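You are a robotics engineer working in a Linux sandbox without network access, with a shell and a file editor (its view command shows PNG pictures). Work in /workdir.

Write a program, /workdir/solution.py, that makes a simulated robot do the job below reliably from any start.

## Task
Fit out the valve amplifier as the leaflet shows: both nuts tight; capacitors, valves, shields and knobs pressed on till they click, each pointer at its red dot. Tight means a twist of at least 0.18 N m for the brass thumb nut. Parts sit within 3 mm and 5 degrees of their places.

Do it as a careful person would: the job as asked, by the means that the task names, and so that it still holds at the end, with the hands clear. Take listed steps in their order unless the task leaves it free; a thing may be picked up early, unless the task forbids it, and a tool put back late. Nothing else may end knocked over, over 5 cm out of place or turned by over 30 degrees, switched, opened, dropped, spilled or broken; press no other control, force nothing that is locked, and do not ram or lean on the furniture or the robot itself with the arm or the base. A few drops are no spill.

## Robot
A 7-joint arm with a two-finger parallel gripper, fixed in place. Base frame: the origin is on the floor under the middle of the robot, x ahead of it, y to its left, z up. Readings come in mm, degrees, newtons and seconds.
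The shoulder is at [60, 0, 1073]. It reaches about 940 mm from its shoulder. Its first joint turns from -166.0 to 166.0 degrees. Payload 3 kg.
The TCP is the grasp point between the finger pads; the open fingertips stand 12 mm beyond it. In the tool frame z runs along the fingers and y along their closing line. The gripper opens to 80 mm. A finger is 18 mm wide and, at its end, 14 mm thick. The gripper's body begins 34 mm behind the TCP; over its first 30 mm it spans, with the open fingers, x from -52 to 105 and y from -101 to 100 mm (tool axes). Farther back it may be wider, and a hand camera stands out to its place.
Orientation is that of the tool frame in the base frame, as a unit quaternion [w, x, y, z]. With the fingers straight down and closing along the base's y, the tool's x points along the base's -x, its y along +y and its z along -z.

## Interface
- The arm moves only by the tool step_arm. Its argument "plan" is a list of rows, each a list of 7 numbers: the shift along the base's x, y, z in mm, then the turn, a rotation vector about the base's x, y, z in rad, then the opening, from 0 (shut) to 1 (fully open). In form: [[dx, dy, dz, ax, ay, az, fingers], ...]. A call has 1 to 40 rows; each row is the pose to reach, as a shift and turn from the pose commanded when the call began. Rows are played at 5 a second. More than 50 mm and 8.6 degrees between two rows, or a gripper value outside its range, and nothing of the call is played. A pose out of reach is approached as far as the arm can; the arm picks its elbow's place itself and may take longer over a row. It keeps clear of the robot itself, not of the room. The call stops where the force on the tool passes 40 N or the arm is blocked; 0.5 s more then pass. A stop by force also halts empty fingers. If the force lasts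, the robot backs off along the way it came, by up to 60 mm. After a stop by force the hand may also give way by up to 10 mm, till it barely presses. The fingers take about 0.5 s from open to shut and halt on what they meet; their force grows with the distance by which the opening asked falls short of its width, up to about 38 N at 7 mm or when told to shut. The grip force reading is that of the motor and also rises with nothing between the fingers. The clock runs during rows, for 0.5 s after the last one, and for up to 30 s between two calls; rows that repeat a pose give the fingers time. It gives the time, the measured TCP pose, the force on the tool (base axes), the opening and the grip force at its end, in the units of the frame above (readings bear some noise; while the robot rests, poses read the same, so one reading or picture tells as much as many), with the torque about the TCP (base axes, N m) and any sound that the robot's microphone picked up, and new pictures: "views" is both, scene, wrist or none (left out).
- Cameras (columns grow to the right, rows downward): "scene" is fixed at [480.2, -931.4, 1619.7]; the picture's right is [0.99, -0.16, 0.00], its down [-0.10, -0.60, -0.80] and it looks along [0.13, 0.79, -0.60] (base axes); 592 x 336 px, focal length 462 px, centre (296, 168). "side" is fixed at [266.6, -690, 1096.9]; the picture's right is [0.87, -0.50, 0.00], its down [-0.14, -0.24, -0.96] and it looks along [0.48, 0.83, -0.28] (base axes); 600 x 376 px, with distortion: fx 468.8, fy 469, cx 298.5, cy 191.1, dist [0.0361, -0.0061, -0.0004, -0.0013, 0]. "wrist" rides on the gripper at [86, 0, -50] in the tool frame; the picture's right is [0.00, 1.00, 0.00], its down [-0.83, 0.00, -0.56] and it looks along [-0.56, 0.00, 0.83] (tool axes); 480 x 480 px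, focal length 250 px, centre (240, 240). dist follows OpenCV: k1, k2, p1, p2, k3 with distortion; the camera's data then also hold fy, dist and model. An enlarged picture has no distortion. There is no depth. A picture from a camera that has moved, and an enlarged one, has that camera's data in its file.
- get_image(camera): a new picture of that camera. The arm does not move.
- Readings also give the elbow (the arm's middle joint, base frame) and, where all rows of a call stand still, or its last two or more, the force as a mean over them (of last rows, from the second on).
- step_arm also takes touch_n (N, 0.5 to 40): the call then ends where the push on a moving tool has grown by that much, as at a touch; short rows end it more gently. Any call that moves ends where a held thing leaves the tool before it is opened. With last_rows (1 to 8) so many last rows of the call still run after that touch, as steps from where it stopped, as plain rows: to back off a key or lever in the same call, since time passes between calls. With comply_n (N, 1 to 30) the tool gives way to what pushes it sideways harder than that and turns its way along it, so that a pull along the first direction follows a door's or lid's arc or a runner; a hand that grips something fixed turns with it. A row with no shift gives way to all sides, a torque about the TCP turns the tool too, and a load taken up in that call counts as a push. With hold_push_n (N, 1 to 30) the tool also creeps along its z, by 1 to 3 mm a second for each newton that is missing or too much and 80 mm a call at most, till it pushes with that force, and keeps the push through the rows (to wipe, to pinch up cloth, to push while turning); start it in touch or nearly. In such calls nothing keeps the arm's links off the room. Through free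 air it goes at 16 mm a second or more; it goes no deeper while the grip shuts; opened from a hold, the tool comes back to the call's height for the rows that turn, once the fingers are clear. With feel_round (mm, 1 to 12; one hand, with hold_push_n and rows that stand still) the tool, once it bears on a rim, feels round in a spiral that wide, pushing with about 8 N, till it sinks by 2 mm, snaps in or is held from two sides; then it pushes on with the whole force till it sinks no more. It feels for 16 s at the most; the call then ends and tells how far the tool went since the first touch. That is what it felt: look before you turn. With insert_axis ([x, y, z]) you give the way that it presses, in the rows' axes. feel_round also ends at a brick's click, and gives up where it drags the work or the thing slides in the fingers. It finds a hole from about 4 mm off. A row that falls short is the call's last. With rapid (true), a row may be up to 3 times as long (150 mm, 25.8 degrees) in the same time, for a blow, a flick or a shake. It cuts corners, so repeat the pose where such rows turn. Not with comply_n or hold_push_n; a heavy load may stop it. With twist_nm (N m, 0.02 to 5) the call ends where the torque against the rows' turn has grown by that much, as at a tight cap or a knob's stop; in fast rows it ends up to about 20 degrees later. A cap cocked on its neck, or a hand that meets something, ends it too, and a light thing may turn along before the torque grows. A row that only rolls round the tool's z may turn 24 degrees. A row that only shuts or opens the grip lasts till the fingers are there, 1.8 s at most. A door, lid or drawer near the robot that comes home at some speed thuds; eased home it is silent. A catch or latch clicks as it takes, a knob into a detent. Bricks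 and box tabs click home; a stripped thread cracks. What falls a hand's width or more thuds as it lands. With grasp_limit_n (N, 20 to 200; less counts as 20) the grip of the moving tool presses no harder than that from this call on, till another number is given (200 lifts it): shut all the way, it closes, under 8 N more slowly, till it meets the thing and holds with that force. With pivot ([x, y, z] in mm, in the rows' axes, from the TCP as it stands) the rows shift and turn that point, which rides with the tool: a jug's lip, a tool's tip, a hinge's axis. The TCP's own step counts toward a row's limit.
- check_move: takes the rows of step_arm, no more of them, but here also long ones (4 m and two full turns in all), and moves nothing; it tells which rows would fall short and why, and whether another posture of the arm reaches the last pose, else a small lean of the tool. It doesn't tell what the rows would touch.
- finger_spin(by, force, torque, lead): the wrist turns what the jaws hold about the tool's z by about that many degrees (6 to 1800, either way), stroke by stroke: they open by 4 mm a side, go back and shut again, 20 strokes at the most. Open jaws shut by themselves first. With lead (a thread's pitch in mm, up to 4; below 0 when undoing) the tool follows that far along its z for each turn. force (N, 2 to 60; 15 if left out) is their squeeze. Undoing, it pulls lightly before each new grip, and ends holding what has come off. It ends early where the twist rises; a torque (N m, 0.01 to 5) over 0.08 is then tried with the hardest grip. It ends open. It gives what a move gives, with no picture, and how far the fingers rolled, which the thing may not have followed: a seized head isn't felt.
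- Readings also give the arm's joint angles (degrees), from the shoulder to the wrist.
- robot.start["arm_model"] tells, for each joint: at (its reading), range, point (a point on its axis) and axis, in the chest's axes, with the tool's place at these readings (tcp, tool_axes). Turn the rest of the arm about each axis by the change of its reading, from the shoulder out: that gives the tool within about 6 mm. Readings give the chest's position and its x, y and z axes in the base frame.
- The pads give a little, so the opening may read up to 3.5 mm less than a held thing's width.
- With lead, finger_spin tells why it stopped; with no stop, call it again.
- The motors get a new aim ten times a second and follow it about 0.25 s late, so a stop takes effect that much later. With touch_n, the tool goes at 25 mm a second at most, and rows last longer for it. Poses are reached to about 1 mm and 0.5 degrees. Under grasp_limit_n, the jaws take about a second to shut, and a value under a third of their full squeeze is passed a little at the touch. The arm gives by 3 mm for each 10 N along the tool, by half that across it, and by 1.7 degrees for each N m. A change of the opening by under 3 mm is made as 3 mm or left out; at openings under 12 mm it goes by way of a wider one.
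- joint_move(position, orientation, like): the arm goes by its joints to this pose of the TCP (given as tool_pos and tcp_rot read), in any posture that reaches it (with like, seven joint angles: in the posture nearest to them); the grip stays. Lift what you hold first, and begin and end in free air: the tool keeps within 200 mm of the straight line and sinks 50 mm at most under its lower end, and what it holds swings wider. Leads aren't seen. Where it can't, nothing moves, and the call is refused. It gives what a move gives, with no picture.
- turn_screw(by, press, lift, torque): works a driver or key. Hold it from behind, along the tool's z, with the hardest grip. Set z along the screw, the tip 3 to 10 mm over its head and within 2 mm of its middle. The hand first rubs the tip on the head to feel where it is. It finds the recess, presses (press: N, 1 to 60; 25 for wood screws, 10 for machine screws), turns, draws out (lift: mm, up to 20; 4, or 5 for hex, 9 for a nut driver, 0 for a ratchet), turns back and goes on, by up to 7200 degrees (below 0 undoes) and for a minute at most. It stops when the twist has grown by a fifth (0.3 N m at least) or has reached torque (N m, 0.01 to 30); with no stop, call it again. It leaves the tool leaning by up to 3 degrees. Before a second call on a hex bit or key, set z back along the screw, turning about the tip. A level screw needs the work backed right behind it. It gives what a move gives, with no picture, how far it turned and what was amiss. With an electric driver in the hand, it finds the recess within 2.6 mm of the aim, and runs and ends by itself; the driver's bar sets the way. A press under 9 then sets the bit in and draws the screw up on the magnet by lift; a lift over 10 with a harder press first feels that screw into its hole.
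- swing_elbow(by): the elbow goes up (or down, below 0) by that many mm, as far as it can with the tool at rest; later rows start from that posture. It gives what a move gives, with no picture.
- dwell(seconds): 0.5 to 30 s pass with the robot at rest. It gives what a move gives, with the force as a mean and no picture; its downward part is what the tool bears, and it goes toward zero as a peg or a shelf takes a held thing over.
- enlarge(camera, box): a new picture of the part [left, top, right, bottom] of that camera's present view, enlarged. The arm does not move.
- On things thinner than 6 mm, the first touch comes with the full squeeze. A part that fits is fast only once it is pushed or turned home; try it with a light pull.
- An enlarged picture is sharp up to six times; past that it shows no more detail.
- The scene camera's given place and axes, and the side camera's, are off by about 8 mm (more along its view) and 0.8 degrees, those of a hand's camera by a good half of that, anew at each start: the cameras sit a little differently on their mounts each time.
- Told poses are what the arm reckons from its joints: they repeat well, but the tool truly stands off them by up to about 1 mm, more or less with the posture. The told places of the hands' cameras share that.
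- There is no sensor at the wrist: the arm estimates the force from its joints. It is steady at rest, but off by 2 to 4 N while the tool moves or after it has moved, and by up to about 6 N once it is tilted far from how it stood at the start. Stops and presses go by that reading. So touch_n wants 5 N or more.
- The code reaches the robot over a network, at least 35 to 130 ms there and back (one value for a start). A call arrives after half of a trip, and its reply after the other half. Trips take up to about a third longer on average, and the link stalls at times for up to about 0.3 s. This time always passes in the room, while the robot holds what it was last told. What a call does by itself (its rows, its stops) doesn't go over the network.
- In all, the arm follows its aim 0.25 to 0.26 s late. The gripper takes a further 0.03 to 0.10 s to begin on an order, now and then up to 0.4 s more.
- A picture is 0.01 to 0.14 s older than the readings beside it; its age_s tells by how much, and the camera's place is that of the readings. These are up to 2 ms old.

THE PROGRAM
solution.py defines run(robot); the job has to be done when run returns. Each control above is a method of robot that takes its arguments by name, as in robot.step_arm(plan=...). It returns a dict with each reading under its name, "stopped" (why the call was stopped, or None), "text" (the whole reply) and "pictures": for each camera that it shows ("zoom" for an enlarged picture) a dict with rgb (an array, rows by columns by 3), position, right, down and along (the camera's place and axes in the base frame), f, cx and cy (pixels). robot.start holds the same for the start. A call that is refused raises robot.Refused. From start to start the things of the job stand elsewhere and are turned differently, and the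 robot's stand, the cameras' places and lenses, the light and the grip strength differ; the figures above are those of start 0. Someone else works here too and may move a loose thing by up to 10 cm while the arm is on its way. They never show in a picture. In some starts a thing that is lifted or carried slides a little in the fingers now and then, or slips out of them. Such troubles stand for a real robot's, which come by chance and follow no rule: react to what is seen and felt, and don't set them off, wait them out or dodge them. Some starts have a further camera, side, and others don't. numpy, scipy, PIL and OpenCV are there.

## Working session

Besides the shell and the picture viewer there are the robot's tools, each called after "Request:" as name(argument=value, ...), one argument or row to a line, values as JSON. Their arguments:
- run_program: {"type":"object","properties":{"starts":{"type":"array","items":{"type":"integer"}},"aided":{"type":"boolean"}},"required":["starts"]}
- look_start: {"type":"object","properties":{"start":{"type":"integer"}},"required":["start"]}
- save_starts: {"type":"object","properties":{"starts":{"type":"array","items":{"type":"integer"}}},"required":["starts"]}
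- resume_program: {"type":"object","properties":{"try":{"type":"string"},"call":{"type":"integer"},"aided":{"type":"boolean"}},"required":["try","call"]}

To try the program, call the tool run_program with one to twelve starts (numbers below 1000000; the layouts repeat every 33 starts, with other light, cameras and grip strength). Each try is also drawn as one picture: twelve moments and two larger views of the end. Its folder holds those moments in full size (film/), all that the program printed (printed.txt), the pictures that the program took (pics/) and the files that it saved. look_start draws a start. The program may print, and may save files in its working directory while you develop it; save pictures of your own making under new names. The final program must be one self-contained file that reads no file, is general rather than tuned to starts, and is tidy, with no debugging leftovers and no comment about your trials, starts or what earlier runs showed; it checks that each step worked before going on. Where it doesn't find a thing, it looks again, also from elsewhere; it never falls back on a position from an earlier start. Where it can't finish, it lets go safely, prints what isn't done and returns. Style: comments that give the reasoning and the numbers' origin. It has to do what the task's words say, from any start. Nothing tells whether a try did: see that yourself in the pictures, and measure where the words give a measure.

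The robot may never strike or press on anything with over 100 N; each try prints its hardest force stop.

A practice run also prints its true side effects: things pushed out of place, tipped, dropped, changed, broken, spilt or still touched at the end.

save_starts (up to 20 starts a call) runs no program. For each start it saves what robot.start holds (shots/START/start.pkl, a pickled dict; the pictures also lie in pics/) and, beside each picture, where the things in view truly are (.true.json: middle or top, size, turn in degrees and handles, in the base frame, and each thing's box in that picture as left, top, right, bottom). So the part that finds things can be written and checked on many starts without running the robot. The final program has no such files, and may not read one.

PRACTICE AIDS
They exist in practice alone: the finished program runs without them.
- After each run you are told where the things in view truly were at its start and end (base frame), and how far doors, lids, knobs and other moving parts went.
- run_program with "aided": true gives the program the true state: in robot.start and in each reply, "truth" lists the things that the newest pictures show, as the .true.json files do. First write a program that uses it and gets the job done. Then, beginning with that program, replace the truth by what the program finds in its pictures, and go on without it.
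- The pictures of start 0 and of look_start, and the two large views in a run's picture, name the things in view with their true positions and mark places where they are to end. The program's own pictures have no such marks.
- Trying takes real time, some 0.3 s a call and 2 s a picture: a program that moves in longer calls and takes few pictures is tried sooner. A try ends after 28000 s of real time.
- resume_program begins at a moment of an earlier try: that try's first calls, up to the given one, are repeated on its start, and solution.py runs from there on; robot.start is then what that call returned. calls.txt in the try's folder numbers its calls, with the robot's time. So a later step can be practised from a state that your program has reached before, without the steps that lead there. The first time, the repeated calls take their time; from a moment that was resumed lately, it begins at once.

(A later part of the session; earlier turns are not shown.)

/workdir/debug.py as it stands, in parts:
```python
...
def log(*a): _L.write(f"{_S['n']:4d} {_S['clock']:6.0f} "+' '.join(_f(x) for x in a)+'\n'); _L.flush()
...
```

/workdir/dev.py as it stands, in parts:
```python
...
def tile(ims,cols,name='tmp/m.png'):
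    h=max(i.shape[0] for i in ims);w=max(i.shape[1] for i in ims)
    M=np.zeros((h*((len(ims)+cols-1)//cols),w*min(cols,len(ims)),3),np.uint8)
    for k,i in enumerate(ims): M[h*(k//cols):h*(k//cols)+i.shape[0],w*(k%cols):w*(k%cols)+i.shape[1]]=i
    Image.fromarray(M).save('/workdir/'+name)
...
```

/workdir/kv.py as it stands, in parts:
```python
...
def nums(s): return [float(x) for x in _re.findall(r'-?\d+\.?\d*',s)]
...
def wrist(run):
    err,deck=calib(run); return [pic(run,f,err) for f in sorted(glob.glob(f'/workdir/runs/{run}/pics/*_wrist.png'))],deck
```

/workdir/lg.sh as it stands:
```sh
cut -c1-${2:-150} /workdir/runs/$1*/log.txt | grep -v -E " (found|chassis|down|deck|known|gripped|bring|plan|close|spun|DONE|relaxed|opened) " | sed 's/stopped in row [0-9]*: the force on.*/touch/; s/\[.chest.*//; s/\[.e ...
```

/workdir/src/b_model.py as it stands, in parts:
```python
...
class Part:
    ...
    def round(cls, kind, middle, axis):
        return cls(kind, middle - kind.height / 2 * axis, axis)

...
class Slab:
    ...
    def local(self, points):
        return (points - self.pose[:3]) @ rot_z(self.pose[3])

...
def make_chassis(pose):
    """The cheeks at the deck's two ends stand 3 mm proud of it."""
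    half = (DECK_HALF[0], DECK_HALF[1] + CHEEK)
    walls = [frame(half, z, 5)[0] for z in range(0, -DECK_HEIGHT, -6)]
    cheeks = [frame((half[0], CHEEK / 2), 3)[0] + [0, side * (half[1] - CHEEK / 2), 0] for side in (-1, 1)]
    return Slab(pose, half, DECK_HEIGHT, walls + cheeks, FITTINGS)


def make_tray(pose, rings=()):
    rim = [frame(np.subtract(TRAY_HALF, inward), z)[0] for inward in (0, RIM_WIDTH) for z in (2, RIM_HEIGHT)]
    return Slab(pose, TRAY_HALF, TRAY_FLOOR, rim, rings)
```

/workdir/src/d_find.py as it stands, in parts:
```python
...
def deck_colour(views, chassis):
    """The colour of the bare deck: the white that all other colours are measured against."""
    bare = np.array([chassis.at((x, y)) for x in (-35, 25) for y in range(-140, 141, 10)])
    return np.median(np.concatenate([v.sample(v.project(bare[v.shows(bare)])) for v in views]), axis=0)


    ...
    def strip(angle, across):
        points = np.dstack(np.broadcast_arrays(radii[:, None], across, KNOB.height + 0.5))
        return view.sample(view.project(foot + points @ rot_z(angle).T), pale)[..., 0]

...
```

```bash
cd /workdir; cat src/e_hand.py src/f_arm.py src/g_scene.py; cat debug.py
```

```text
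# ---------------------------------------------------------------------------------------------
# The hand: what room it needs and where it reaches.
# ---------------------------------------------------------------------------------------------

# Boxes in tool axes (least and most x, y, z), from the data sheet and pictures of the hand.
HAND_BODY = [
    (-19, 19, -101, 101, -44, -34), (-21, 21, -101, 101, -55, -44),
    (-24, 24, -101, 101, -75, -55), (-30, 30, -101, 101, -100, -75),
    (-46, 46, -46, 46, -200, -85),     # wrist
    (-52, -30, -16, 16, -100, -45),    # connector
    (76, 109, -13, 13, -85, -50),      # camera
    (20, 80, -6, 6, -98, -72),         # its bracket
]
# A finger from its tip up: half width, thickness, least and most z.
FINGER = [(9, 15, -6, 12), (10, 21, -15, -6), (11, 27, -34, -15)]
SHOULDER = np.array([60.0, 0.0, 1073.0])


def hand_boxes(gap):
    """The boxes of the body and of the finger on the tool's +y side; the hand is symmetric."""
    return HAND_BODY + [(-w, w, gap / 2, gap / 2 + t, z0, z1) for w, t, z0, z1 in FINGER]


def hand_corners(tcp, axes, gap):
    """Corners of the hand's boxes; those of the body, whose sizes are less sure, 3 mm lower."""
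    corners = np.array([corner for box in hand_boxes(gap)
                        for corner in itertools.product(box[:2], box[2:4], box[4:])])
    corners = np.r_[corners, corners * [1, -1, 1]]
    return tcp + corners @ axes.T - 3 * (corners[:, 2:] <= -34) * UP


def clearance(points, tcp, axes, gap):
    """The least distance from the hand to the points, counted up to 25 mm."""
    local = (points - tcp) @ axes
    local[:, 1] = abs(local[:, 1])
    least = 25.0
    for box in hand_boxes(gap):
        out = np.maximum(np.array(box[0::2]) - local, local - np.array(box[1::2]))
        out = out[out.max(1) < least]
        if len(out):
            least = min(least, (np.linalg.norm(np.maximum(out, 0), axis=1) + np.minimum(out.max(1), 0)).min())
    return least


def spare_reach(tcp, axes):
    """How much farther the arm could stretch. From the arm's model: the wrist's centre lies 207 mm
    behind the TCP and 88 mm off the tool's axis, and upper arm and forearm make 719 mm; the last
    11 mm of that are left unused, as the arm holds its pose badly when nearly straight."""
    to_wrist = tcp - 207 * axes[:, 2] - SHOULDER
    along = to_wrist @ axes[:, 2]
    across = np.linalg.norm(to_wrist - along * axes[:, 2])
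    return 708 - math.hypot(along, across - 88)


def yaws_for(tcp, step=10, along=None):
    """The hand's yaws that the last joint allows there, or the one, if any, that heads along the
    given one. That joint reads about the TCP's bearing less the yaw, and turns from -209 to 119;
    24 degrees are spared at each end."""
    least, most = bearing(tcp - SHOULDER) + np.array([-95, 185])
    if along is None:
        return np.arange(least, most + 1, step)
    yaw = least + (along - least) % 360
    return [yaw] if yaw <= most else []


class Trouble(Exception):
    """A step didn't go as meant."""


class Clinging(Trouble):
    """A part doesn't come off the fingers, which hold it still."""


class Hopeless(Exception):
    """Trying again is of no use."""


class Arm:
    """Moves the hand between poses given as TCP, yaw and tilt, and takes its pictures.

    The TCP's reading is noisier than the told place of the camera and stands a millimetre or so off
    it. So all places are in the camera's terms, and the pose that the arm aims at is reckoned from
    the last picture and the rows since; only after a stop is it taken from the reading."""

    def __init__(self, robot):
        self.robot = robot
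        self.mount_error = np.zeros(6)
        self.offsets = []
        self.clicked = False
        self.note(robot.start)
        self.opening = self.gap

    def note(self, reply, aim=None):
        self.reply = reply
        self.gap, self.push = reply["finger_gap"], reply["wrist_force"][2]
        # A push fit snaps as it goes home and pops as it comes off.
        for line in re.findall(r"heard:.*", reply["text"]):
            for sound in re.findall(r"snap|click|pop", line):
                self.clicked = sound != "pop"
        if "wrist" in reply.get("pictures", {}):
            self.picture = reply["pictures"]["wrist"]
            self.view = View(self.picture, self.mount_error, self.gap)
            self.offsets.append(reply["tool_pos"] - self.view.tcp)
            aim = self.view.tcp, self.view.tool_axes
        self.tcp = reply["tool_pos"] - np.median(self.offsets or [np.zeros(3)], axis=0)
        w, x, y, z = reply["tcp_rot"]
        self.read_axes = Rotation.from_quat([x, y, z, w]).as_matrix()
        self.set_aim(*(aim if aim and not reply.get("stopped") else (self.tcp, self.read_axes)))
        return reply

    def set_aim(self, tcp, axes):
        self.aim, self.axes = tcp, axes
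        # The last joint tells which of the yaws 360 degrees apart the hand is at.
        about = bearing(tcp - SHOULDER) - self.reply["joint angles"][6]
        self.yaw = about + wrap(bearing(axes[:, 1]) - 90 - about)
        self.lean = Rotation.from_matrix(rot_z(-self.yaw) @ axes @ FINGERS_DOWN).as_rotvec(degrees=True)

    def play(self, poses, **options):
        plan = [[*(tcp - self.aim).tolist(), *Rotation.from_matrix(axes @ self.axes.T).as_rotvec().tolist(),
                 float(min(self.opening / 80, 1))] for tcp, axes in poses]
        return self.note(self.robot.step_arm(plan=plan, **options), poses[-1])["stopped"]

    def move(self, *stations, pace=40, swing=8, rest=2, views=None, **options):
        """Through the stations (TCP, or TCP, yaw and tilt), at up to pace mm and swing degrees a row.
        Each leg eases in and out, so that the lagging arm doesn't cut the corners. Returns why the
        move was stopped, if it was."""
        at, yaw, lean = self.aim, self.yaw, self.lean
        poses = []
        for station in stations:
            to, to_yaw, to_lean = station, yaw, lean
            if isinstance(station, tuple):
                to, to_yaw, to_lean = station[0], station[1], np.array([0, station[2], 0])
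            angle = abs(to_yaw - yaw) + np.linalg.norm(to_lean - lean)
            n = math.ceil(max(np.linalg.norm(to - at) / pace, angle / swing))
            shares = np.cumsum([0.3, 0.7, *[1] * (n - 2), 0.7, 0.3, 0]) / n if n > 1 else [1, 1]
            poses += [(at + t * (to - at), rot_z(yaw + t * (to_yaw - yaw)) @ turn(lean + t * (to_lean - lean))
                       @ FINGERS_DOWN) for t in shares]
            at, yaw, lean = to, to_yaw, to_lean
        poses += poses[-1:] * rest
        while poses:
            now, poses = poses[:40], poses[40:]
            if views and not poses:
                options["views"] = views
            stopped = self.play(now, **options)
            if stopped:
                return stopped
        return None

    def travel(self, *stations, **options):
        """A move through free air, where a stop or falling short is a trouble."""
        stopped = self.move(*stations, **options)
        if stopped:
            raise Trouble(f"the arm was stopped on its way ({stopped.split(';')[0]})")
        goal = stations[-1][0] if isinstance(stations[-1], tuple) else stations[-1]
        off = np.linalg.norm(goal - self.tcp), Rotation.from_matrix(self.axes.T @ self.read_axes).magnitude()
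        if off[0] > 2 or off[1] > math.radians(1.5):
            log('off', goal - self.tcp, np.degrees(off[1]))
            self.set_aim(self.tcp, self.read_axes)
        if off[0] > 8 or off[1] > math.radians(5):
            raise Trouble("the arm fell short of its aim")

    def grip(self, opening):
        """Asks again where a jolt has halted the fingers before they are there or press on a thing."""
        self.opening = opening
        for _ in range(3):
            self.play([(self.aim, self.axes)] * 3)
            if abs(self.gap - opening) < 2 or self.squeezing:
                return

    @property
    def squeezing(self):
        return self.reply["gripper_force"] > 12

    def press(self, force, **options):
        """Pushes straight down with that force, and takes the push off again. Returns where it got to."""
        stopped = self.play([(self.aim, self.axes)] * 8, hold_push_n=force, insert_axis=[0, 0, -1], **options)
        deepest = self.tcp
        # The arm gives 0.3 mm a newton, more when it is stretched; two goes ease it without a pull.
        for _ in range(0 if stopped else 2):
            self.set_aim(self.tcp - 0.3 * max(self.push, 0) * UP, self.read_axes)
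            self.move(self.tcp, rest=1)
            log('relaxed', self.reply['wrist_force'], self.tcp - deepest)
        return deepest

    def rock(self, tcp, angle):
        """Rocks the hand toward each finger by that angle, 3 mm lower than the TCP: that levers a
        pad off a part that clings to it, while the push keeps the part on its fitting."""
        axes = self.axes
        swings = angle * np.sin(np.linspace(0, 2 * np.pi, 17))
        self.play([(tcp - 3 * UP, turn(swing * axes[:, 0]) @ axes) for swing in (0, *swings, 0)])

    def spin(self, **options):
        reply = self.note(self.robot.finger_spin(**options))
        self.opening = self.gap
        return reply

    def zoom(self, points):
        """An enlarged picture of the square round these points."""
        right, down, along = (self.axes @ MOUNT_AXES).T
        told = dict(self.picture, position=self.aim + self.axes @ MOUNT_AT, right=right, down=down, along=along)
        uv = View(told, self.mount_error, self.gap).project(points)
        half = int(np.clip(np.ptp(uv, axis=0).max() / 2 + 4, 40, 240))
        u, v = np.clip((uv.min(0) + uv.max(0)) / 2, half, 480 - half).astype(int).tolist()
        reply = self.robot.enlarge(camera="wrist", box=[u - half, v - half, u + half, v + half])
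        view = View(reply["pictures"]["zoom"], self.mount_error, self.gap)
        self.set_aim(view.tcp, view.tool_axes)
        return view


# ---------------------------------------------------------------------------------------------
# What is known to be where, and how the hand can get at it.
# ---------------------------------------------------------------------------------------------

@dataclass
class Hold:
    """A part in the fingers: its foot in tool axes, and the hand's tilt at which it stands upright."""
    kind: Kind
    foot: np.ndarray
    tilt: float

    @classmethod
    def of(cls, part, tcp, yaw, tilt):
        axis = part.axis @ rot_z(yaw)
        return cls(part.kind, (part.foot - tcp) @ hand_axes(yaw, tilt),
                   wrap(tilt - math.degrees(math.atan2(axis[0], axis[2]))))

    def part(self, tcp, axes):
        return Part(self.kind, tcp + axes @ self.foot, axes @ hand_axes(0, self.tilt)[2])

    def upright_at(self, foot, yaw):
        """The hand's pose that has the part upright with its foot there."""
        return foot - hand_axes(yaw, self.tilt) @ self.foot, yaw, self.tilt


def jaws_for(kind):
    """The opening with which the fingers go round a part: 6 mm to spare on each side."""
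    return 2 * kind.radius + 12


class Scene:
    def __init__(self):
        self.chassis = None
        self.trays = []
        self.loose = []
        self.fitted = []
        self.hold = None

    @property
    def bench(self):
        return self.chassis.pose[2] - DECK_HEIGHT

    def seated(self, kind, place):
        return Part(kind, self.chassis.at(place, kind.seat))

    def parts(self, but=None):
        return [part for part in self.loose if part is not but] + [self.seated(*one) for one in self.fitted]

    def in_hand(self, view):
        return [self.hold.part(view.tcp, view.tool_axes)] if self.hold else []

    def forget(self, part):
        self.loose = [other for other in self.loose if other is not part]

    def screens(self, but=None):
        """What can hide a thing from the camera."""
        return [self.chassis] + self.parts(but)

    def missing(self, kind):
        known = self.parts() + [self.hold] * bool(self.hold)
        return len(kind.places) - sum(part.kind is kind for part in known)

    def ground(self, points, but=None):
        """The points let down onto the bench, a tray's floor, the deck or a wide part's top."""
        z = np.full(points.shape[:-1], self.bench)
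        for slab in self.trays + [self.chassis]:
            z = np.where(slab.covers(points), slab.pose[2], z)
        for part in self.parts(but):
            if part.kind in (TRANSFORMER, DISC) and part.upright:
                top = part.at(part.kind.height)
                z = np.where(apart(points, top) < part.kind.radius, np.maximum(z, top[2]), z)
        return points * FLAT + z[..., None] * UP

    def obstacles(self, near, but=None, within=150):
        points = np.concatenate([thing.surface() for thing in self.trays + self.screens(but)])
        return points[(apart(points, near) < within) & (points[:, 2] > near[2] - 45)]

    def headroom(self, tcp, axes, gap, but=None):
        corners = hand_corners(tcp, axes, gap)
        return (corners - self.ground(corners, but))[:, 2].min()

    def safe_height(self, tilts):
        """The TCP's height at which the hand, at these tilts, and what it holds pass 15 mm over
        everything. A part that is lost may stand anywhere, so the tallest there can be counts."""
        lost = [self.chassis.pose[2] + kind.height for kind in KINDS if self.missing(kind) > 0]
        top = max([self.chassis.pose[2] + FITTINGS[0][2]] + lost + [p.surface()[:, 2].max() for p in self.parts()])
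        below = [hand_corners(np.zeros(3), hand_axes(0, tilt), 0) for tilt in tilts]
        if self.hold:
            below += [self.hold.part(np.zeros(3), hand_axes(0, tilt)).surface() for tilt in tilts]
        return top + 15 - np.concatenate(below)[:, 2].min()

    # ----- taking a part that stands, and fitting it -----

    @staticmethod
    def best_yaw(points, tcp, tilt, gap, yaws):
        """The best of the hand's yaws at this tilt, as (merit, room, yaw): room counts up to 12 mm,
        its first 4 mm threefold, and a yaw near the last joint's middle a little."""
        best = (-99.0, -99.0, 0.0)
        for yaw in yaws:
            axes = hand_axes(yaw, tilt)
            if spare_reach(tcp, axes) > 0:
                room = clearance(points, tcp, axes, gap)
                merit = min(room, 12) - 2 * max(0, 4 - room) - abs(yaw - bearing(tcp - SHOULDER)) / 60
                best = max(best, (merit, room, yaw))
        return best

    def seat_yaw(self, kind, place, tilt):
        """The best yaw at the seat. What lies under the part is not in the hand's way."""
        seat = self.chassis.at(place, kind.seat)
        tcp = seat + kind.grip * UP
        points = self.obstacles(tcp)
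        points = points[(apart(points, seat) > kind.radius + 1) & (points[:, 2] > seat[2] + 1)]
        return self.best_yaw(points, tcp, tilt, jaws_for(kind) - 4, yaws_for(tcp))

    def plan_fitting(self, part, place, pointer=None):
        """The least room that the hand has at the part or at its seat, and its yaw and tilt for
        taking the part. The hand stays upright where it can."""
        kind = part.kind
        tcp = part.at(kind.grip)
        points = self.obstacles(tcp, part)
        points = points[(apart(points, tcp) > kind.radius + 1) & (points[:, 2] > part.foot[2] + 1)]
        best = (-999.0, -99.0, 0.0, 0.0)
        # Beside the lowest parts, tilted fingers would meet the floor.
        for tilt in (0, -5, 5, -10, 10, -15, 15, -20, 20, -25, 25) if kind.grip > 15 else (0,):
            if best[0] > 12 - 0.3 * abs(tilt):
                break
            merit_there, room_there, yaw = self.seat_yaw(kind, place, tilt)
            # A knob has to be taken with the hand at the right angle to its pointer.
            along = None if pointer is None else yaw + pointer - self.chassis.pose[3]
            yaws = yaws_for(tcp, along=along)
            for tray in self.trays:
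                # A shield has twelve sides and comes square to its tray; its corners are its firmest hold.
                if kind is SHIELD and tray.covers(tcp):
                    yaws = np.unique(tray.pose[3] + 30 * np.round((yaws - tray.pose[3]) / 30))
            merit, room, yaw = self.best_yaw(points, tcp, tilt, jaws_for(kind), yaws)
            best = max(best, (min(merit, merit_there) - 0.3 * abs(tilt), min(room, room_there), yaw, tilt))
        return best[1:]

    # ----- taking a part however it lies, and setting it down in a tray -----

    def grasps(self, part):
        """The hand's poses that can take the part, the best first. The closing line is level and
        square to the part's axis, so that tilting the hand swings the part toward the upright."""
        kind, gap, found = part.kind, jaws_for(part.kind), []
        points, own = self.obstacles(part.middle, part, 230), part.surface()
        if abs(part.axis[2]) > 0.998:
            yaws = yaws_for(part.middle, 20)
        else:
            yaws = [yaw for back in (0, 180) for yaw in yaws_for(part.middle, along=bearing(part.axis) + back)]
        for yaw, tilt, waist in itertools.product(yaws, range(-30, 53, 4), kind.waists):
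            axes = hand_axes(yaw, tilt)
            # The pads still cover the part's axis with the TCP up to 9 mm over it.
            for rise in (0, 2, 4, 6, 9):
                tcp = part.at(waist) + rise * UP
                if self.headroom(tcp, axes, gap, part) > 1:
                    room = clearance(points, tcp, axes, gap)
                    if room > 0 and spare_reach(tcp, axes) > 0 and clearance(own, tcp, axes, gap) > 2:
                        found.append((min(room, 6) - abs(tilt) / 20 - rise / 4, (tcp, yaw, tilt)))
                    break
        return [pose for _, pose in best_first(found)]

    def free_spots(self, but):
        """The freest spots on the trays' floors, each with the free radius round it."""
        found = []
        for tray in self.trays:
            spots = grid(tray.pose[:3], 150, 10).reshape(-1, 3)
            spots = spots[tray.covers(spots, -25)]
            free = cKDTree(self.obstacles(tray.pose[:3], but, 300)[:, :2]).query(spots[:, :2])[0]
            found += zip(free, spots)
        best = []
        for free, spot in best_first(found):
            if len(best) < 8 and all(apart(spot, other) > 45 for _, other in best):
                best.append((free, spot))
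        return best

    def plan_setting_down(self, hold, lean, spots, but=None):
        """The hand's pose that sets the held part down on one of the spots at that lean, or None."""
        kind, tilt, gap = hold.kind, wrap(hold.tilt + lean), jaws_for(hold.kind)
        if not -48 <= tilt <= 52:
            return None
        posed = hold.part(np.zeros(3), hand_axes(0, tilt))
        height = -posed.surface()[:, 2].min()
        needed = 1 - hand_corners(np.zeros(3), hand_axes(0, tilt), gap)[:, 2].min()
        # A squat part may be let fall the last few mm, a slender one would topple.
        if needed > height + (5 if kind.squat or abs(lean) > 45 else 0):
            return None
        found = []
        for free, spot in spots:
            if free > apart(posed.surface(), posed.middle).max() + 8:
                points = self.obstacles(spot + height * UP, but, 230)
                # A part that is laid down heads away from the robot: so it is easiest to stand up.
                for off in range(-60, 61, 20) if lean >= -45 else (180, 160, 140, -90):
                    yaw = bearing(spot - SHOULDER) + off
                    tcp = spot - rot_z(yaw) @ posed.middle * FLAT + max(height, needed) * UP
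                    axes = hand_axes(yaw, tilt)
                    room = min(clearance(points, tcp, axes, gap), 10)
                    if room > 3 and spare_reach(tcp, axes) > 5 and self.headroom(tcp, axes, gap, but) > 0.9:
                        found.append((room + free / 20 - abs(off) / 60, (tcp, yaw, tilt)))
        return best_first(found)[0][1] if found else None

    def plan_shift(self, part):
        """A grasp and a pose for setting down that stand the part up on a free spot. Where no grasp
        allows that, it is laid there, to be stood up in a second go. None if it can't be taken."""
        grasps, spots = self.grasps(part), self.free_spots(part)
        # A squat part that is let go at a slight lean falls onto its foot.
        for lean in (0, *(6, 12) * part.kind.squat, 90, -90, 100):
            for grasp in grasps:
                pose = self.plan_setting_down(Hold.of(part, *grasp), lean, spots, part)
                if pose:
                    return grasp, pose
        return None

# ---- development only ----
import pickle, traceback
np.set_printoptions(precision=2,suppress=True,linewidth=200)
_L=open('log.txt','w'); _K=[]; _S=dict(n=0,clock=0,truth={})
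def _f(a):
    if isinstance(a,(float,np.floating)): return f'{a:.2f}'
    return str(a)
def log(*a): _L.write(f"{_S['n']:4d} {_S['clock']:6.0f} "+' '.join(_f(x) for x in a)+'\n'); _L.flush()
def keep(tag,view=None,**kw):
    if view is not None:
        kw['view']={k:(v.astype(np.uint8) if k=='rgb' else v) for k,v in view.__dict__.items() if k!='maps'}
    _K.append(dict(tag=tag,n=_S['n'],truth=_S.get('last'),**kw))
def spy():
    if not _S["robot"].start.get("truth"): return
    r=_S['robot'].get_image(camera='scene')
    if r.get('truth'): keep('truth')
class _Spy:
    def __init__(s,r): s._r=r; s.start=r.start; s.Refused=r.Refused; s._raw=open('raw.txt','w')
    def __getattr__(s,name):
        f=getattr(s._r,name)
        def g(**kw):
            r=f(**kw); _S['n']+=1; _S['clock']=r.get('clock',_S['clock'])
            t=[l for l in r['text'].split('\n') if not l.startswith(('clock','tool_pos','tcp_rot','wrist_force','ft_torque','finger_gap','gripper_force','joint','elbow','chest','truth','mean force'))]
            s._raw.write(f"{_S['n']} {_S['clock']} {name} { {k:v for k,v in kw.items() if k!='plan'} } {r.get('tool_pos')} F{r.get('wrist_force')} T{r.get('ft_torque')} g{r.get('finger_gap')} j{r.get('joint angles')} {t}\n"); s._raw.flush()
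            if 'heard' in r['text'] and 'snap' not in r['text']: log('HEARD',t)
            if 'out of reach' in r['text']: log('REACH',t)
            if r.get('truth'): _S['last']=r['truth']
            return r
        return g
_run=run
def run(robot):
    _S['robot']=_Spy(robot)
    try: _run(_S['robot'])
    except Exception: log(traceback.format_exc()); raise
    finally: pickle.dump(_K,open('keep.pkl','wb'))
_CP={}
def checkpoint(job):
    sc=job.scene
    _CP[_S['n']]=dict(mount=job.arm.mount_error,white=job.lookout.white,chassis=sc.chassis.pose,trays=[t.pose.copy() for t in sc.trays],
        loose=[(p.kind.name,p.foot,p.axis) for p in sc.loose],fitted=[(k.name,p) for k,p in sc.fitted],
        drawn=job.drawn_tray and (sc.trays.index(job.drawn_tray[0]),job.drawn_tray[1]),offsets=job.arm.offsets)
    pickle.dump(_CP,open('cp.pkl','wb'))
def restore(robot,c):
    job=Job(robot); sc=job.scene; KN={k.name:k for k in KINDS}; A=np.array
    job.arm.mount_error=A(c['mount']); job.lookout.white=A(c['white'],np.float32); sc.chassis=make_chassis(c['chassis'])
    sc.trays=[make_tray(p,RINGS*bool(p[1]>c['chassis'][1])) for p in c['trays']]
    sc.loose=[Part(KN[k],A(f),A(a)) for k,f,a in c['loose']]; sc.fitted=[(KN[k],tuple(p)) for k,p in c['fitted']]
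    job.drawn_tray=c['drawn'] and (sc.trays[c['drawn'][0]],A(c['drawn'][1])); job.arm.offsets=[A(o) for o in c['offsets']]
    job.arm.play([(job.arm.aim,job.arm.axes)],views='wrist'); return job
_survey=Lookout.survey
def _sv(self,*a,**k):
    _S['sv']=_S.get('sv',0)+1
    if _S['sv']>9: raise Hopeless('dev budget')
    log('SURVEY',a[0]); return _survey(self,*a,**k)
Lookout.survey=_sv
```

```bash
cd /workdir; ls runs | tail -20; grep -h "plan knob\|pointer \|bring" runs/050_start52/log.txt | tail -20; cat tmp/st.py; cat kv.py; cat dev.py | head -60
```

```text
041_start5
042_start0
043_start5
044_start46
044_start47
044_start48
044_start49
044_start50
044_start51
045_start49
046_start48
047_start48
048_start48
049_start48
050_start52
050_start53
050_start54
050_start55
050_start56
050_start57
 199    815 bring 12.35 -40.39 None
 213    852 bring 14.56 -45.28 None
 227    887 bring 10.59 4.16 None
 249    935 bring 10.74 -40.41 None
 270    985 bring 15.40 84.69 None
 279   1010 plan knob 8.16 44.25 0
 281   1016 pointer 34.79 5.26 34.28 0
 283   1021 pointer again 35.02
 286   1026 bring 14.44 -1.93 -0.74
 298   1049 pointer off 0.24
 298   1049 plan knob 10.93 -22.83 -5
 300   1054 pointer -20.03 10.93 34.58 -5
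 302   1061 pointer again -20.09
 305   1066 bring 10.93 53.23 54.68
 323   1103 pointer off 0.04
 323   1103 plan knob 4.40 -49.12 -15
 325   1112 pointer 60.24 4.40 90.01 -15
 327   1121 pointer again 59.63
 330   1126 bring 4.40 28.42 30.37
 341   1154 pointer off -1.03
exec(open('/workdir/kv.py').read())
seen=set()
for d in sorted(glob.glob('/workdir/runs/0*/log.txt'),reverse=True):
    run=d.split('/')[-2]; s=run.split('start')[1]
    t=open(d).read()
    if s in seen or 'calibrated' not in t or ' found ' not in t: continue
    seen.add(s)
    try:
        V,deck=wrist(run); w=deck_colour(V[2:8],make_chassis(deck))
    except Exception as e: print(run,e); continue
    sc={}
    for l in t.split('\n'):
        if ' found ' in l:
            k=l[l.index('found')+6:l.index('[')].strip(); sc.setdefault(k,[]).append(nums(l)[-1])
    tr=[nums(l)[-1] for l in t.split('\n') if ' tray [' in l][:2]
    print(run,w.round(),nums([l for l in t.split('\n') if 'calibrated' in l][0])[-1],tr,' '.join(f"{k[:3]}{len(v)}:{min(v):.2f}" for k,v in sc.items()))
exec(open('/workdir/dev.py').read())
def loadk(run):
    K=pickle.load(open(f'/workdir/runs/{run}/keep.pkl','rb'))
    for k in K:
        if 'view' in k:
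            v=View.__new__(View); v.__dict__.update(k['view']); v.maps={}; v.rgb=v.rgb.astype(np.float32); k['view']=v
    return K
def lab(img,t):
    img=np.ascontiguousarray(img.astype(np.uint8)); cv2.putText(img,t,(3,14),0,0.45,(255,0,255),1); return img
KN={k.name:k for k in KINDS}
def kpose(k):
    v=k['view']
    if k['tag']=='held':
        return v.tool_axes@hand_axes(0,k['tilt']).T, v.tcp+v.tool_axes@k['foot']
    return np.eye(3),k['foot']
import re as _re
def nums(s): return [float(x) for x in _re.findall(r'-?\d+\.?\d*',s)]
def calib(run):
    for l in open(f'/workdir/runs/{run}/log.txt'):
        if 'calibrated' in l:
            n=nums(l[l.index('calibrated'):]); return np.array(n[:6]),np.array(n[6:10])
def pic(run,f,err,gap=80):
    j=json.load(open(f[:-4]+'.json')); j['rgb']=np.array(Image.open(f).convert('RGB')); return View(j,err,gap)
def wrist(run):
    err,deck=calib(run); return [pic(run,f,err) for f in sorted(glob.glob(f'/workdir/runs/{run}/pics/*_wrist.png'))],deck
import glob,pickle,json,sys,time
from PIL import Image
for f in sorted(glob.glob('/workdir/src/[a-i]_*.py')): exec(compile(open(f).read(),f,'exec'))
np.set_printoptions(precision=2,suppress=True,linewidth=200)
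Z6=np.zeros(6)
def draw(v,drawing,axes,origin,posts=(),S=2,img=None,col=(255,0,255)):
    if img is None: img=cv2.resize(v.rgb.astype(np.uint8),None,fx=S,fy=S,interpolation=cv2.INTER_CUBIC)
    P,T,s=drawing((v.eye-origin)@axes); W=P@axes.T+origin
    for u in v.project(W[v.shows(W,posts)]):
        cv2.circle(img,tuple(np.round((u+.5)*S-.5).astype(int)),0,col,-1)
    return img
def tile(ims,cols,name='tmp/m.png'):
    h=max(i.shape[0] for i in ims);w=max(i.shape[1] for i in ims)
    M=np.zeros((h*((len(ims)+cols-1)//cols),w*min(cols,len(ims)),3),np.uint8)
    for k,i in enumerate(ims): M[h*(k//cols):h*(k//cols)+i.shape[0],w*(k%cols):w*(k%cols)+i.shape[1]]=i
    Image.fromarray(M).save('/workdir/'+name)
def log(*a): pass
def keep(*a,**k): pass
```

```bash
cd /workdir; sh lg.sh 050_start53 200 | head -90
```

```text
   7     26 calibrated [-4.21 -2.37  6.78  0.36  0.09 -0.09] [677.17  68.57 791.48  -4.19] 0.83
   9     35 tray [656.59 381.25 744.55   0.29] 0.70
  11     46 tray [ 631.33 -266.39  744.84   -7.43] 0.87
  19     71 lowered 0.20 [-1.4, -1.3, -2.2] touch
  24     78 seat transformer [-0.35  0.29  0.25] 0.79 0.69
  33    108 lowered 0.27 [-1.1, -2.2, -1.0] touch
  38    115 seat transformer [ 0.46 -0.56  0.63] 0.78 0.67
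  46    139 lowered 37.37 [-2.1, -0.1, 2.4] touch
  51    145 seat clamp disc [-0.15  0.58  0.93] 0.95 0.56
  60    172 lowered 37.14 [-2.0, -0.2, 2.9] touch
  65    178 seat clamp disc [ 0.42 -0.33  1.12] 0.92 0.18
  73    201 lowered 50.54 [-1.5, 0.5, -0.2] touch
  82    373 seat thumb nut [-0.63 -0.04 -0.21] 0.97 0.93
  91    399 lowered 49.75 [-1.4, 0.5, 2.6] touch
 100    572 seat thumb nut [-0.16  0.42 -0.07] 0.97 0.95
 108    595 lowered 6.83 [0.0, -0.2, -1.4] touch
 111    599 pressed -0.76 True
 116    607 seat capacitor [2.56 0.52 0.68] 0.77 0.57
 125    632 lowered 5.59 [0.2, -1.0, -2.4] touch
 128    637 pressed -0.40 True
 133    644 seat capacitor [0.94 0.16 0.2 ] 0.87 0.79
 133    644 SURVEY [689.76 388.59 791.58]
 136    657 tray [649.56 381.08 744.97   0.08] 0.88
 136    657 candidates power valve [(0.13, [573.0, 220.0, 781.0], 0), (0.12, [781.0, 219.0, 781.0], 0), (0.12, [652.0, 252.0, 758.0], 91), (0.1, [689.0, 376.0, 786.0], 0), (0.09, [627.0, 301.0, 786.0]
 142    677 inspected power valve [573.37 220.33 780.55] 0.00 -> power valve [585.32 227.71 773.7 ] 31.86 -149.37 0.15
 142    677    shown 0.49 sunk 0.40
 148    700 inspected power valve [781.27 219.43 781.11] 0.00 -> power valve [772.51 206.9  788.97] 31.28 9.82 0.15
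 148    700    shown 0.37 sunk 0.56
 148    700 SURVEY [689.76 388.59 791.58]
 151    723 tray [649.61 381.06 744.93   0.06] 0.88
 151    723 candidates power valve [(0.1, [573.0, 220.0, 781.0], 0), (0.09, [628.0, 304.0, 787.0], 0), (0.09, [689.0, 375.0, 786.0], 0)]
 151    723 SURVEY [783.61 301.46 791.58]
 154    744 tray [649.81 380.97 744.89   0.08] 0.77
 154    744 candidates power valve [(0.15, [635.0, 251.0, 754.0], 92), (0.13, [951.0, 213.0, 780.0], 0), (0.12, [956.0, 299.0, 781.0], 0), (0.11, [787.0, 207.0, 781.0], 0), (0.1, [936.0, 195.0, 781.0]
 160    764 inspected power valve [635.36 251.08 753.54] 91.85 -> power valve [649.25 253.05 747.89] 90.67 0.90 0.18
 160    764    shown 0.60 sunk 0.42
 160    764 SURVEY [564.21 317.61 791.58]
 163    787 tray [649.23 380.5  745.13   0.15] 0.87
 163    787 candidates power valve [(0.19, [421.0, 233.0, 758.0], 89), (0.17, [680.0, 377.0, 786.0], 0), (0.17, [436.0, 258.0, 746.0], 91), (0.15, [561.0, 162.0, 781.0], 0), (0.15, [559.0, 199.0, 781.
 169    810 inspected power valve [679.61 377.08 786.41] 0.00 -> power valve [683.5  380.91 780.17] 0.88 33.83 0.35
 169    810    shown 0.66 sunk 0.08
 175    833 inspected power valve [561.32 162.07 780.91] 0.00 -> power valve [568.57 160.09 786.86] 19.65 79.99 0.09
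 175    833    shown 0.87 sunk 0.03
 181    856 inspected power valve [559.35 198.51 780.93] 0.00 -> power valve [572.22 214.08 777.78] 25.23 -89.82 0.13
 181    856    shown 0.85 sunk 0.02
 181    856 SURVEY [801.24 540.81 791.58]
 184    880 candidates power valve []
 184    880 SURVEY [581.83 556.97 791.58]
 187    898 candidates power valve [(0.17, [439.0, 413.0, 752.0], 96), (0.15, [413.0, 385.0, 754.0], 87), (0.11, [441.0, 541.0, 753.0], 97), (0.1, [438.0, 540.0, 781.0], 0), (0.09, [490.0, 457.0, 781.
 187    898 SURVEY [676.24  68.72 791.58]
 190    919 candidates power valve [(0.16, [759.0, -92.0, 781.0], 0), (0.11, [730.0, -32.0, 869.0], 0), (0.1, [565.0, 97.0, 781.0], 0), (0.1, [541.0, 50.0, 781.0], 0), (0.09, [569.0, 114.0, 781.0], 0)
 196    938 inspected power valve [758.59 -91.55 780.94] 0.00 -> power valve [745.81 -76.06 776.61] 28.17 -44.83 0.14
 196    938    shown 0.24 sunk 0.72
 196    938 SURVEY [765.99  62.11 791.58]
 199    961 candidates power valve [(0.07, [661.0, -3.0, 833.0], 0), (0.06, [673.0, 53.0, 833.0], 0), (0.05, [695.0, -90.0, 833.0], 0), (0.04, [715.0, -79.0, 833.0], 0)]
 199    961 SURVEY [546.59  78.26 791.58]
 202    980 candidates power valve [(0.16, [383.0, 150.0, 752.0], 89), (0.15, [436.0, 65.0, 753.0], 88), (0.14, [568.0, 194.0, 754.0], 91), (0.14, [421.0, 106.0, 780.0], 0), (0.13, [560.0, 80.0, 753.0
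 208   1004 inspected power valve [568.17 193.97 753.6 ] 90.99 -> power valve [566.74 189.65 751.97] 86.14 -95.05 0.15
 208   1004    shown 0.89 sunk 0.03
 214   1030 inspected power valve [559.69  79.67 753.24] 91.37 -> power valve [562.14  88.01 760.35] 66.58 87.34 0.12
 214   1030    shown 0.87 sunk 0.05
 220   1050 inspected power valve [552.18  35.28 780.93] 0.00 -> power valve [551.6   30.84 776.16] 148.24 -164.09 0.11
 220   1050    shown 0.93 sunk 0.01
```

```bash
cd /workdir; python3 tmp/st.py; grep " found " runs/050_start53/log.txt; python3 - <<'E'
exec(open('/workdir/kv.py').read())
V,deck=wrist('050_start53')
print(len(V))
tile([cv2.resize(v.rgb.astype(np.uint8),None,fx=1.5,fy=1.5) for v in V[8:12]],2)
E
```

```text
050_start57 [201. 196. 182.] 0.94 [0.85, 0.87] cap2:0.69 pow2:0.49 rec1:0.64 shi3:0.86 sma3:0.49 tra2:0.67 cla2:0.95 thu2:0.91 kno3:0.54
050_start56 [254. 233. 193.] 0.94 [0.88, 0.88] cap2:0.57 pow2:0.39 rec1:0.64 shi3:0.81 sma3:0.41 tra2:0.78 cla2:0.76 thu2:0.90 kno3:0.55
050_start55 [234. 238. 220.] 0.93 [0.83, 0.73] cap2:0.69 pow2:0.54 rec1:0.61 shi3:0.85 sma3:0.46 tra2:0.74 cla2:0.88 thu2:0.92 kno3:0.52
050_start54 [237. 228. 199.] 0.94 [0.87, 0.84] cap2:0.65 pow2:0.46 rec1:0.56 shi3:0.88 sma3:0.36 tra2:0.72 cla2:0.91 thu2:0.88 kno3:0.50
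050_start53 [254. 254. 236.] 0.83 [0.7, 0.87] cap2:0.47 pow1:0.39 rec1:0.56 shi3:0.72 sma3:0.40 tra2:0.52 cla2:0.58 thu2:0.79 kno3:0.54
050_start52 [236. 220. 196.] 0.94 [0.91, 0.85] cap2:0.58 pow2:0.49 rec1:0.56 shi3:0.85 sma3:0.51 tra2:0.69 cla2:0.88 thu2:0.90 kno3:0.57
044_start51 [215. 215. 199.] 0.93 [0.72, 0.66] cap2:0.73 pow2:0.51 rec1:0.62 shi3:0.86 sma3:0.60 tra2:0.74 cla2:0.94 thu2:0.92 kno3:0.55
044_start50 [254. 252. 238.] 0.89 [0.89, 0.8] cap2:0.62 pow2:0.50 rec1:0.62 shi3:0.91 sma3:0.38 tra2:0.78 cla2:0.90 thu2:0.91 kno3:0.63
044_start49 [220. 202. 172.] 0.92 [0.84, 0.86] cap2:0.53 pow2:0.38 rec1:0.58 shi3:0.82 sma3:0.38 tra2:0.75 cla2:0.73 thu2:0.87 kno3:0.51
044_start48 [172. 166. 153.] 0.93 [0.83, 0.84] cap2:0.68 pow2:0.47 rec1:0.54 shi3:0.83 sma3:0.44 tra2:0.62 cla2:0.92 thu2:0.92 kno3:0.52
044_start47 [225. 221. 200.] 0.91 [0.85, 0.9] cap2:0.61 pow2:0.46 rec1:0.60 shi3:0.75 sma3:0.37 tra2:0.65 cla2:0.88 thu2:0.90 kno3:0.45
044_start46 [234. 233. 218.] 0.93 [0.93, 0.82] cap2:0.71 pow2:0.53 rec1:0.61 shi3:0.91 sma3:0.46 tra2:0.82 cla2:0.95 thu2:0.93 kno3:0.59
027_start5 [240. 235. 215.] 0.92 [0.87, 0.63] cap2:0.68 pow2:0.55 rec1:0.62 shi3:0.75 sma3:0.43 tra2:0.74 cla2:0.87 thu2:0.89 kno3:0.56
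027_start2 [251. 235. 201.] 0.92 [0.84, 0.8] cap2:0.52 pow2:0.43 rec1:0.56 shi3:0.75 sma3:0.41 tra2:0.54 cla2:0.81 thu2:0.88 kno3:0.45
027_start10 [229. 223. 206.] 0.93 [0.92, 0.92] cap2:0.68 pow2:0.50 rec1:0.64 shi3:0.83 sma3:0.52 tra2:0.71 cla2:0.91 thu2:0.93 kno3:0.52
027_start0 [240. 242. 224.] 0.91 [0.87, 0.9] cap2:0.68 pow2:0.52 rec1:0.52 shi3:0.76 sma3:0.53 tra2:0.79 cla2:0.91 thu2:0.90 kno3:0.51
023_start1 [254. 251. 233.] 0.92 [0.74, 0.69] cap2:0.71 pow2:0.44 rec1:0.61 shi3:0.88 sma3:0.55 tra2:0.75 cla2:0.84 thu2:0.85 kno3:0.56
   9     35 found capacitor [751.37 308.86 745.73] 0.53
   9     35 found capacitor [751.37 453.19 745.  ] 0.47
   9     35 found power valve [683.76 308.72 743.87] 0.39
   9     35 found rectifier [682.67 452.21 744.31] 0.56
   9     35 found shield [547.15 308.83 745.04] 0.77
   9     35 found shield [547.05 380.44 745.21] 0.74
   9     35 found shield [547.08 452.36 745.4 ] 0.72
   9     35 found small valve [685.42 386.13 745.  ] 0.56
   9     35 found small valve [613.54 380.73 744.4 ] 0.44
   9     35 found small valve [613.45 452.35 744.45] 0.40
  11     46 found transformer [ 722.92 -331.48  743.34] 0.57
  11     46 found transformer [ 735.85 -227.27  744.83] 0.52
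  11     46 found clamp disc [ 642.67 -320.32  745.01] 0.66
  11     46 found clamp disc [ 656.19 -216.96  745.76] 0.58
  11     46 found thumb nut [ 590.21 -224.14  743.54] 0.86
  11     46 found thumb nut [ 580.72 -296.26  743.77] 0.79
  11     46 found knob [ 529.96 -253.28  744.65] 0.56
  11     46 found knob [ 539.24 -181.68  744.99] 0.54
  11     46 found knob [ 520.74 -324.76  744.07] 0.54
47
```

View /workdir/tmp/m.png

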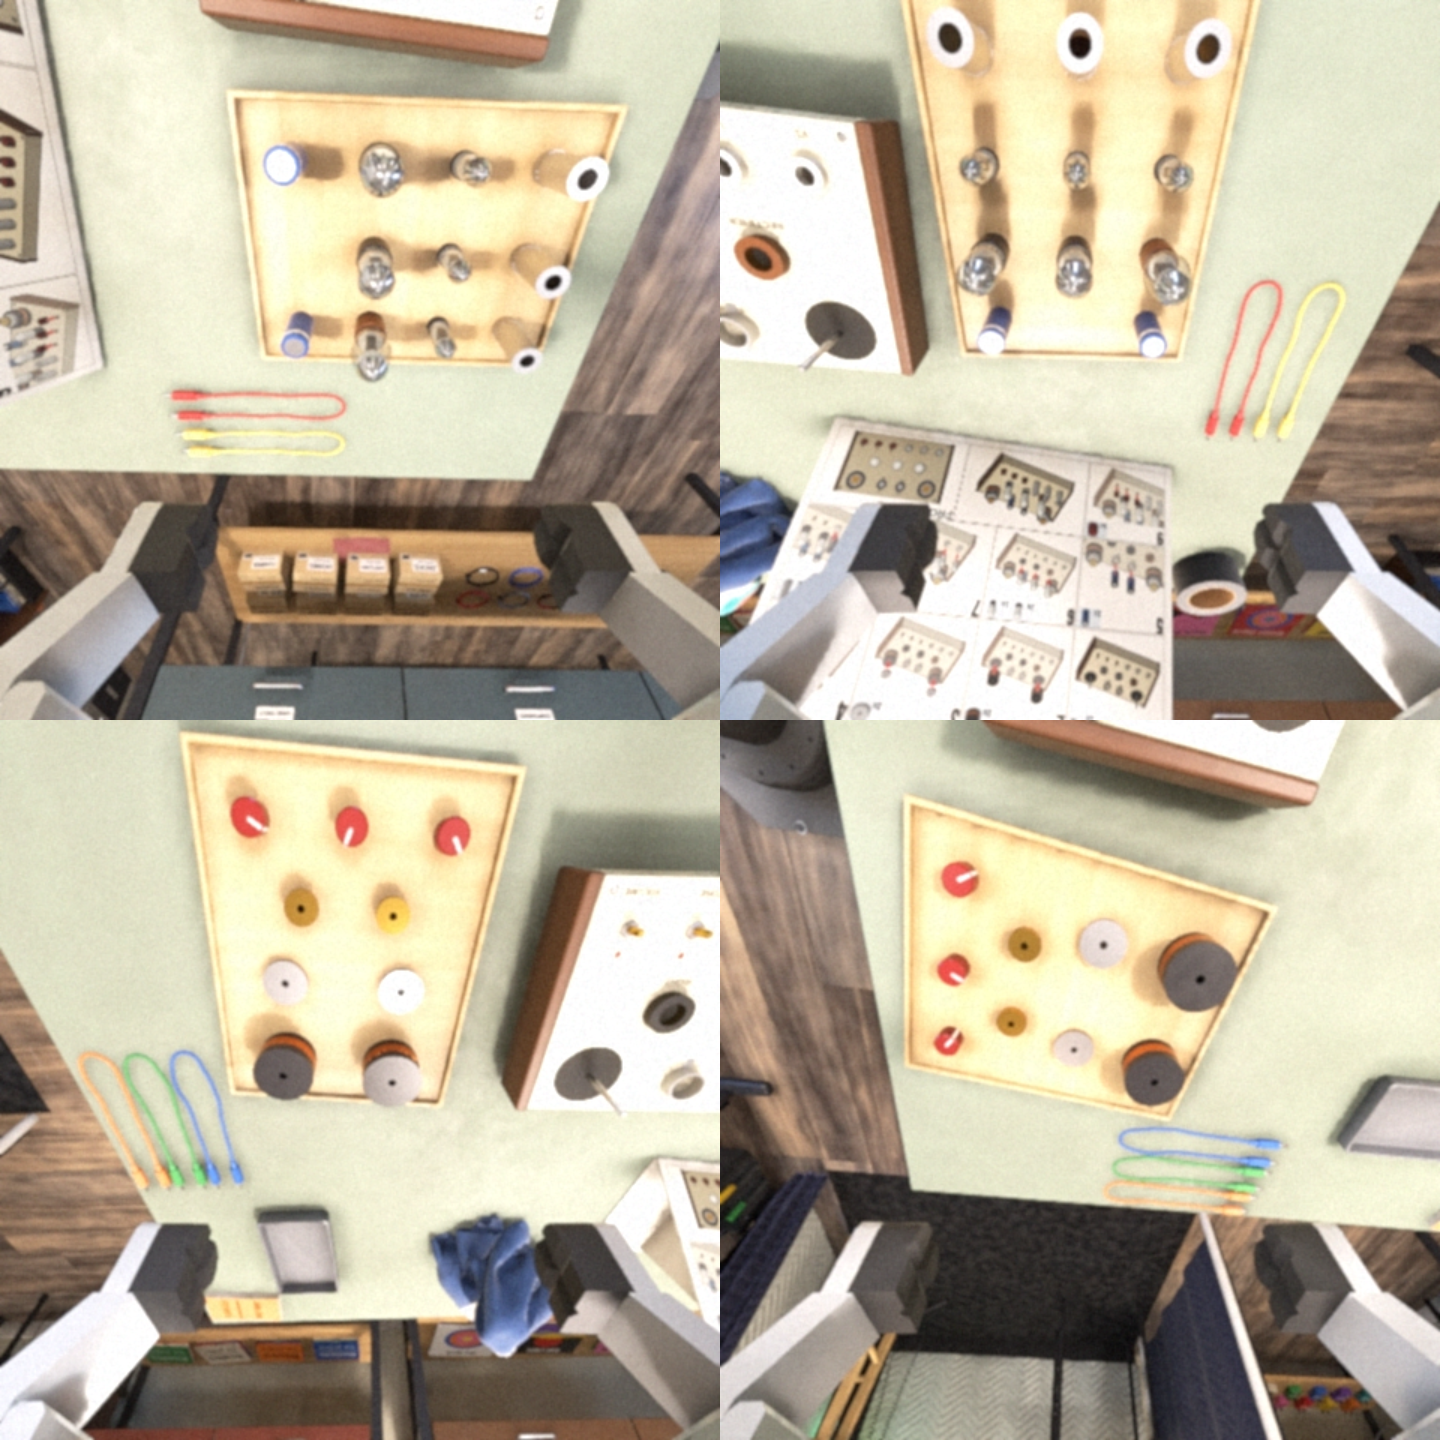

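```bash
cd /workdir; cat > tmp/st2.py <<'E'
exec(open('/workdir/kv.py').read())
seen=set(); D=[]
for d in sorted(glob.glob('/workdir/runs/0*/log.txt'),reverse=True):
    run=d.split('/')[-2]; s=run.split('start')[1]
    t=open(d).read()
    if s in seen or 'calibrated' not in t or ' found ' not in t: continue
    seen.add(s)
    V,deck=wrist(run); ch=make_chassis(deck); w=deck_colour(V[2:8],ch)
    # stock views
    n=[int(l.split()[0]) for l in t.split('\n') if ' tray [' in l][:2]
    D.append((run,V[n[0]-1:n[0]+1],V[n[1]-1:n[1]+1],deck,w))
    tp=[np.array(nums(l[l.index('tray'):])[:4]) for l in t.split('\n') if ' tray [' in l][:2]
    out=[]
    for l in t.split('\n'):
        if ' found ' in l:
            k=l[l.index('found')+6:l.index('[')].strip(); p=np.array(nums(l[l.index('['):])[:3])
            T=make_tray(tp[0] if p[1]>deck[1] else tp[1]); out.append(f"{k[:2]}{tuple(np.round(T.local(p)[:2]).astype(int).tolist())}")
    print(run,' '.join(out).replace(', ',','))
pickle.dump(D,open('/workdir/tmp/stock.pkl','wb'))
E
python3 tmp/st2.py
```

```text
050_start57 ca(102,72) ca(102,-72) po(33,-72) po(34,0) re(34,71) sh(-102,0) sh(-102,72) sh(-102,-72) sm(-32,0) sm(-33,-74) sm(-33,70) tr(99,-52) tr(98,52) cl(18,-52) cl(18,52) th(-46,-36) th(-46,36) kn(-102,72) kn(-102,0) kn(-102,-72)
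050_start56 ca(102,72) ca(102,-73) po(33,-72) po(34,0) re(34,71) sh(-102,0) sh(-102,72) sh(-102,-72) sm(-35,70) sm(-32,-74) sm(-32,0) tr(99,-52) tr(98,52) cl(18,-52) cl(18,52) th(-46,36) th(-46,-36) kn(-102,0) kn(-102,72) kn(-102,-72)
050_start55 ca(102,72) ca(102,-73) po(33,-73) po(34,-1) re(34,71) sh(-102,-1) sh(-102,72) sh(-102,-73) sm(-36,-1) sm(-36,-71) sm(-33,74) tr(98,-53) tr(99,52) cl(17,-52) cl(18,53) th(-47,-35) th(-46,37) kn(-103,-71) kn(-102,1) kn(-102,73)
050_start54 ca(102,71) ca(102,-73) po(34,-1) po(33,-72) re(34,71) sh(-102,-72) sh(-102,72) sh(-102,-1) sm(-33,0) sm(-36,-71) sm(-33,68) tr(99,-52) tr(98,52) cl(18,52) cl(18,-52) th(-46,36) th(-46,-36) kn(-102,-72) kn(-102,0) kn(-102,72)
050_start53 ca(94,-73) ca(95,71) po(27,-73) re(26,71) sh(-110,-72) sh(-110,0) sh(-109,72) sm(29,5) sm(-43,0) sm(-43,71) tr(99,-53) tr(99,52) cl(18,-52) cl(18,52) th(-46,37) th(-46,-36) kn(-102,0) kn(-102,72) kn(-102,-72)
050_start52 ca(102,72) ca(102,-72) po(34,-72) po(34,0) re(34,72) sh(-102,0) sh(-102,-72) sh(-102,72) sm(-36,0) sm(-36,70) sm(-36,-70) tr(99,-52) tr(98,52) cl(18,-52) cl(18,52) th(-46,36) th(-46,-36) kn(-102,72) kn(-102,0) kn(-102,-72)
044_start51 ca(97,73) ca(98,-72) po(29,0) po(30,-72) re(28,71) sh(-107,-1) sh(-106,-73) sh(-108,71) sm(-41,0) sm(-41,70) sm(-38,-74) tr(97,-48) tr(98,56) cl(17,-47) cl(18,57) th(-46,42) th(-47,-31) kn(-103,-66) kn(-102,78) kn(-103,6)
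044_start50 ca(102,72) ca(101,-73) po(34,0) po(34,-73) re(33,71) sh(-102,0) sh(-103,-72) sh(-102,72) sm(-36,0) sm(-36,76) sm(-31,-75) tr(94,-53) tr(94,52) cl(13,52) cl(13,-52) th(-51,37) th(-51,-36) kn(-106,72) kn(-107,0) kn(-107,-72)
044_start49 ca(102,71) ca(102,-72) po(33,-72) po(35,0) re(34,71) sh(-101,0) sh(-102,-72) sh(-101,72) sm(-35,0) sm(-35,-71) sm(-33,68) tr(99,52) tr(99,-53) cl(18,-52) cl(18,52) th(-46,-37) th(-46,37) kn(-102,0) kn(-102,-72) kn(-102,72)
044_start48 ca(102,71) ca(102,-72) po(34,-1) po(34,-73) re(34,71) sh(-102,0) sh(-102,72) sh(-102,-72) sm(-35,0) sm(-35,-73) sm(-36,70) tr(98,-52) tr(98,52) cl(18,-52) cl(18,52) th(-46,-36) th(-46,36) kn(-102,-72) kn(-102,72) kn(-102,0)
044_start47 ca(102,72) ca(102,-72) po(34,0) po(35,-72) re(34,71) sh(-102,0) sh(-102,-72) sh(-102,72) sm(-36,0) sm(-35,70) sm(-30,-76) tr(98,53) tr(99,-52) cl(18,52) cl(18,-52) th(-46,-36) th(-46,36) kn(-102,0) kn(-102,-72) kn(-102,72)
044_start46 ca(102,72) ca(102,-73) po(34,-72) po(34,0) re(34,71) sh(-102,0) sh(-102,-73) sh(-102,72) sm(-36,-1) sm(-36,-71) sm(-36,69) tr(98,-52) tr(98,52) cl(17,-51) cl(18,52) th(-46,37) th(-46,-36) kn(-102,0) kn(-102,-72) kn(-102,72)
027_start5 ca(102,-73) ca(103,72) po(34,-1) po(34,-73) re(34,71) sh(-102,0) sh(-102,72) sh(-102,-72) sm(-32,-74) sm(-31,0) sm(-34,73) tr(99,56) tr(98,-48) cl(17,-47) cl(18,57) th(-46,42) th(-47,-30) kn(-102,6) kn(-102,78) kn(-103,-66)
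027_start2 ca(102,72) ca(102,-72) po(34,-1) po(33,-71) re(34,71) sh(-102,72) sh(-102,-72) sh(-102,0) sm(-36,0) sm(-35,70) sm(-32,-73) tr(99,-53) tr(99,52) cl(19,52) cl(19,-52) th(-45,37) th(-46,-36) kn(-102,-72) kn(-101,0) kn(-101,72)
027_start10 ca(102,72) ca(102,-72) po(34,0) po(34,-72) re(34,71) sh(-102,0) sh(-102,-72) sh(-102,72) sm(-35,0) sm(-35,70) sm(-35,-71) tr(98,-52) tr(98,52) cl(18,-52) cl(18,52) th(-46,-36) th(-46,37) kn(-102,72) kn(-102,0) kn(-102,-72)
027_start0 ca(102,72) ca(102,-72) po(34,0) po(34,-72) re(34,72) sh(-102,0) sh(-101,72) sh(-102,-71) sm(-35,0) sm(-34,-72) sm(-36,70) tr(98,52) tr(98,-52) cl(18,-52) cl(18,52) th(-46,37) th(-46,-36) kn(-102,0) kn(-102,-72) kn(-102,72)
023_start1 ca(99,72) ca(99,-73) po(29,-71) po(30,0) re(30,71) sh(-106,-1) sh(-106,-73) sh(-106,71) sm(-39,70) sm(-40,0) sm(-40,-71) tr(98,52) tr(97,-52) cl(18,53) cl(16,-51) th(-46,38) th(-47,-34) kn(-102,75) kn(-104,-69) kn(-103,3)
```

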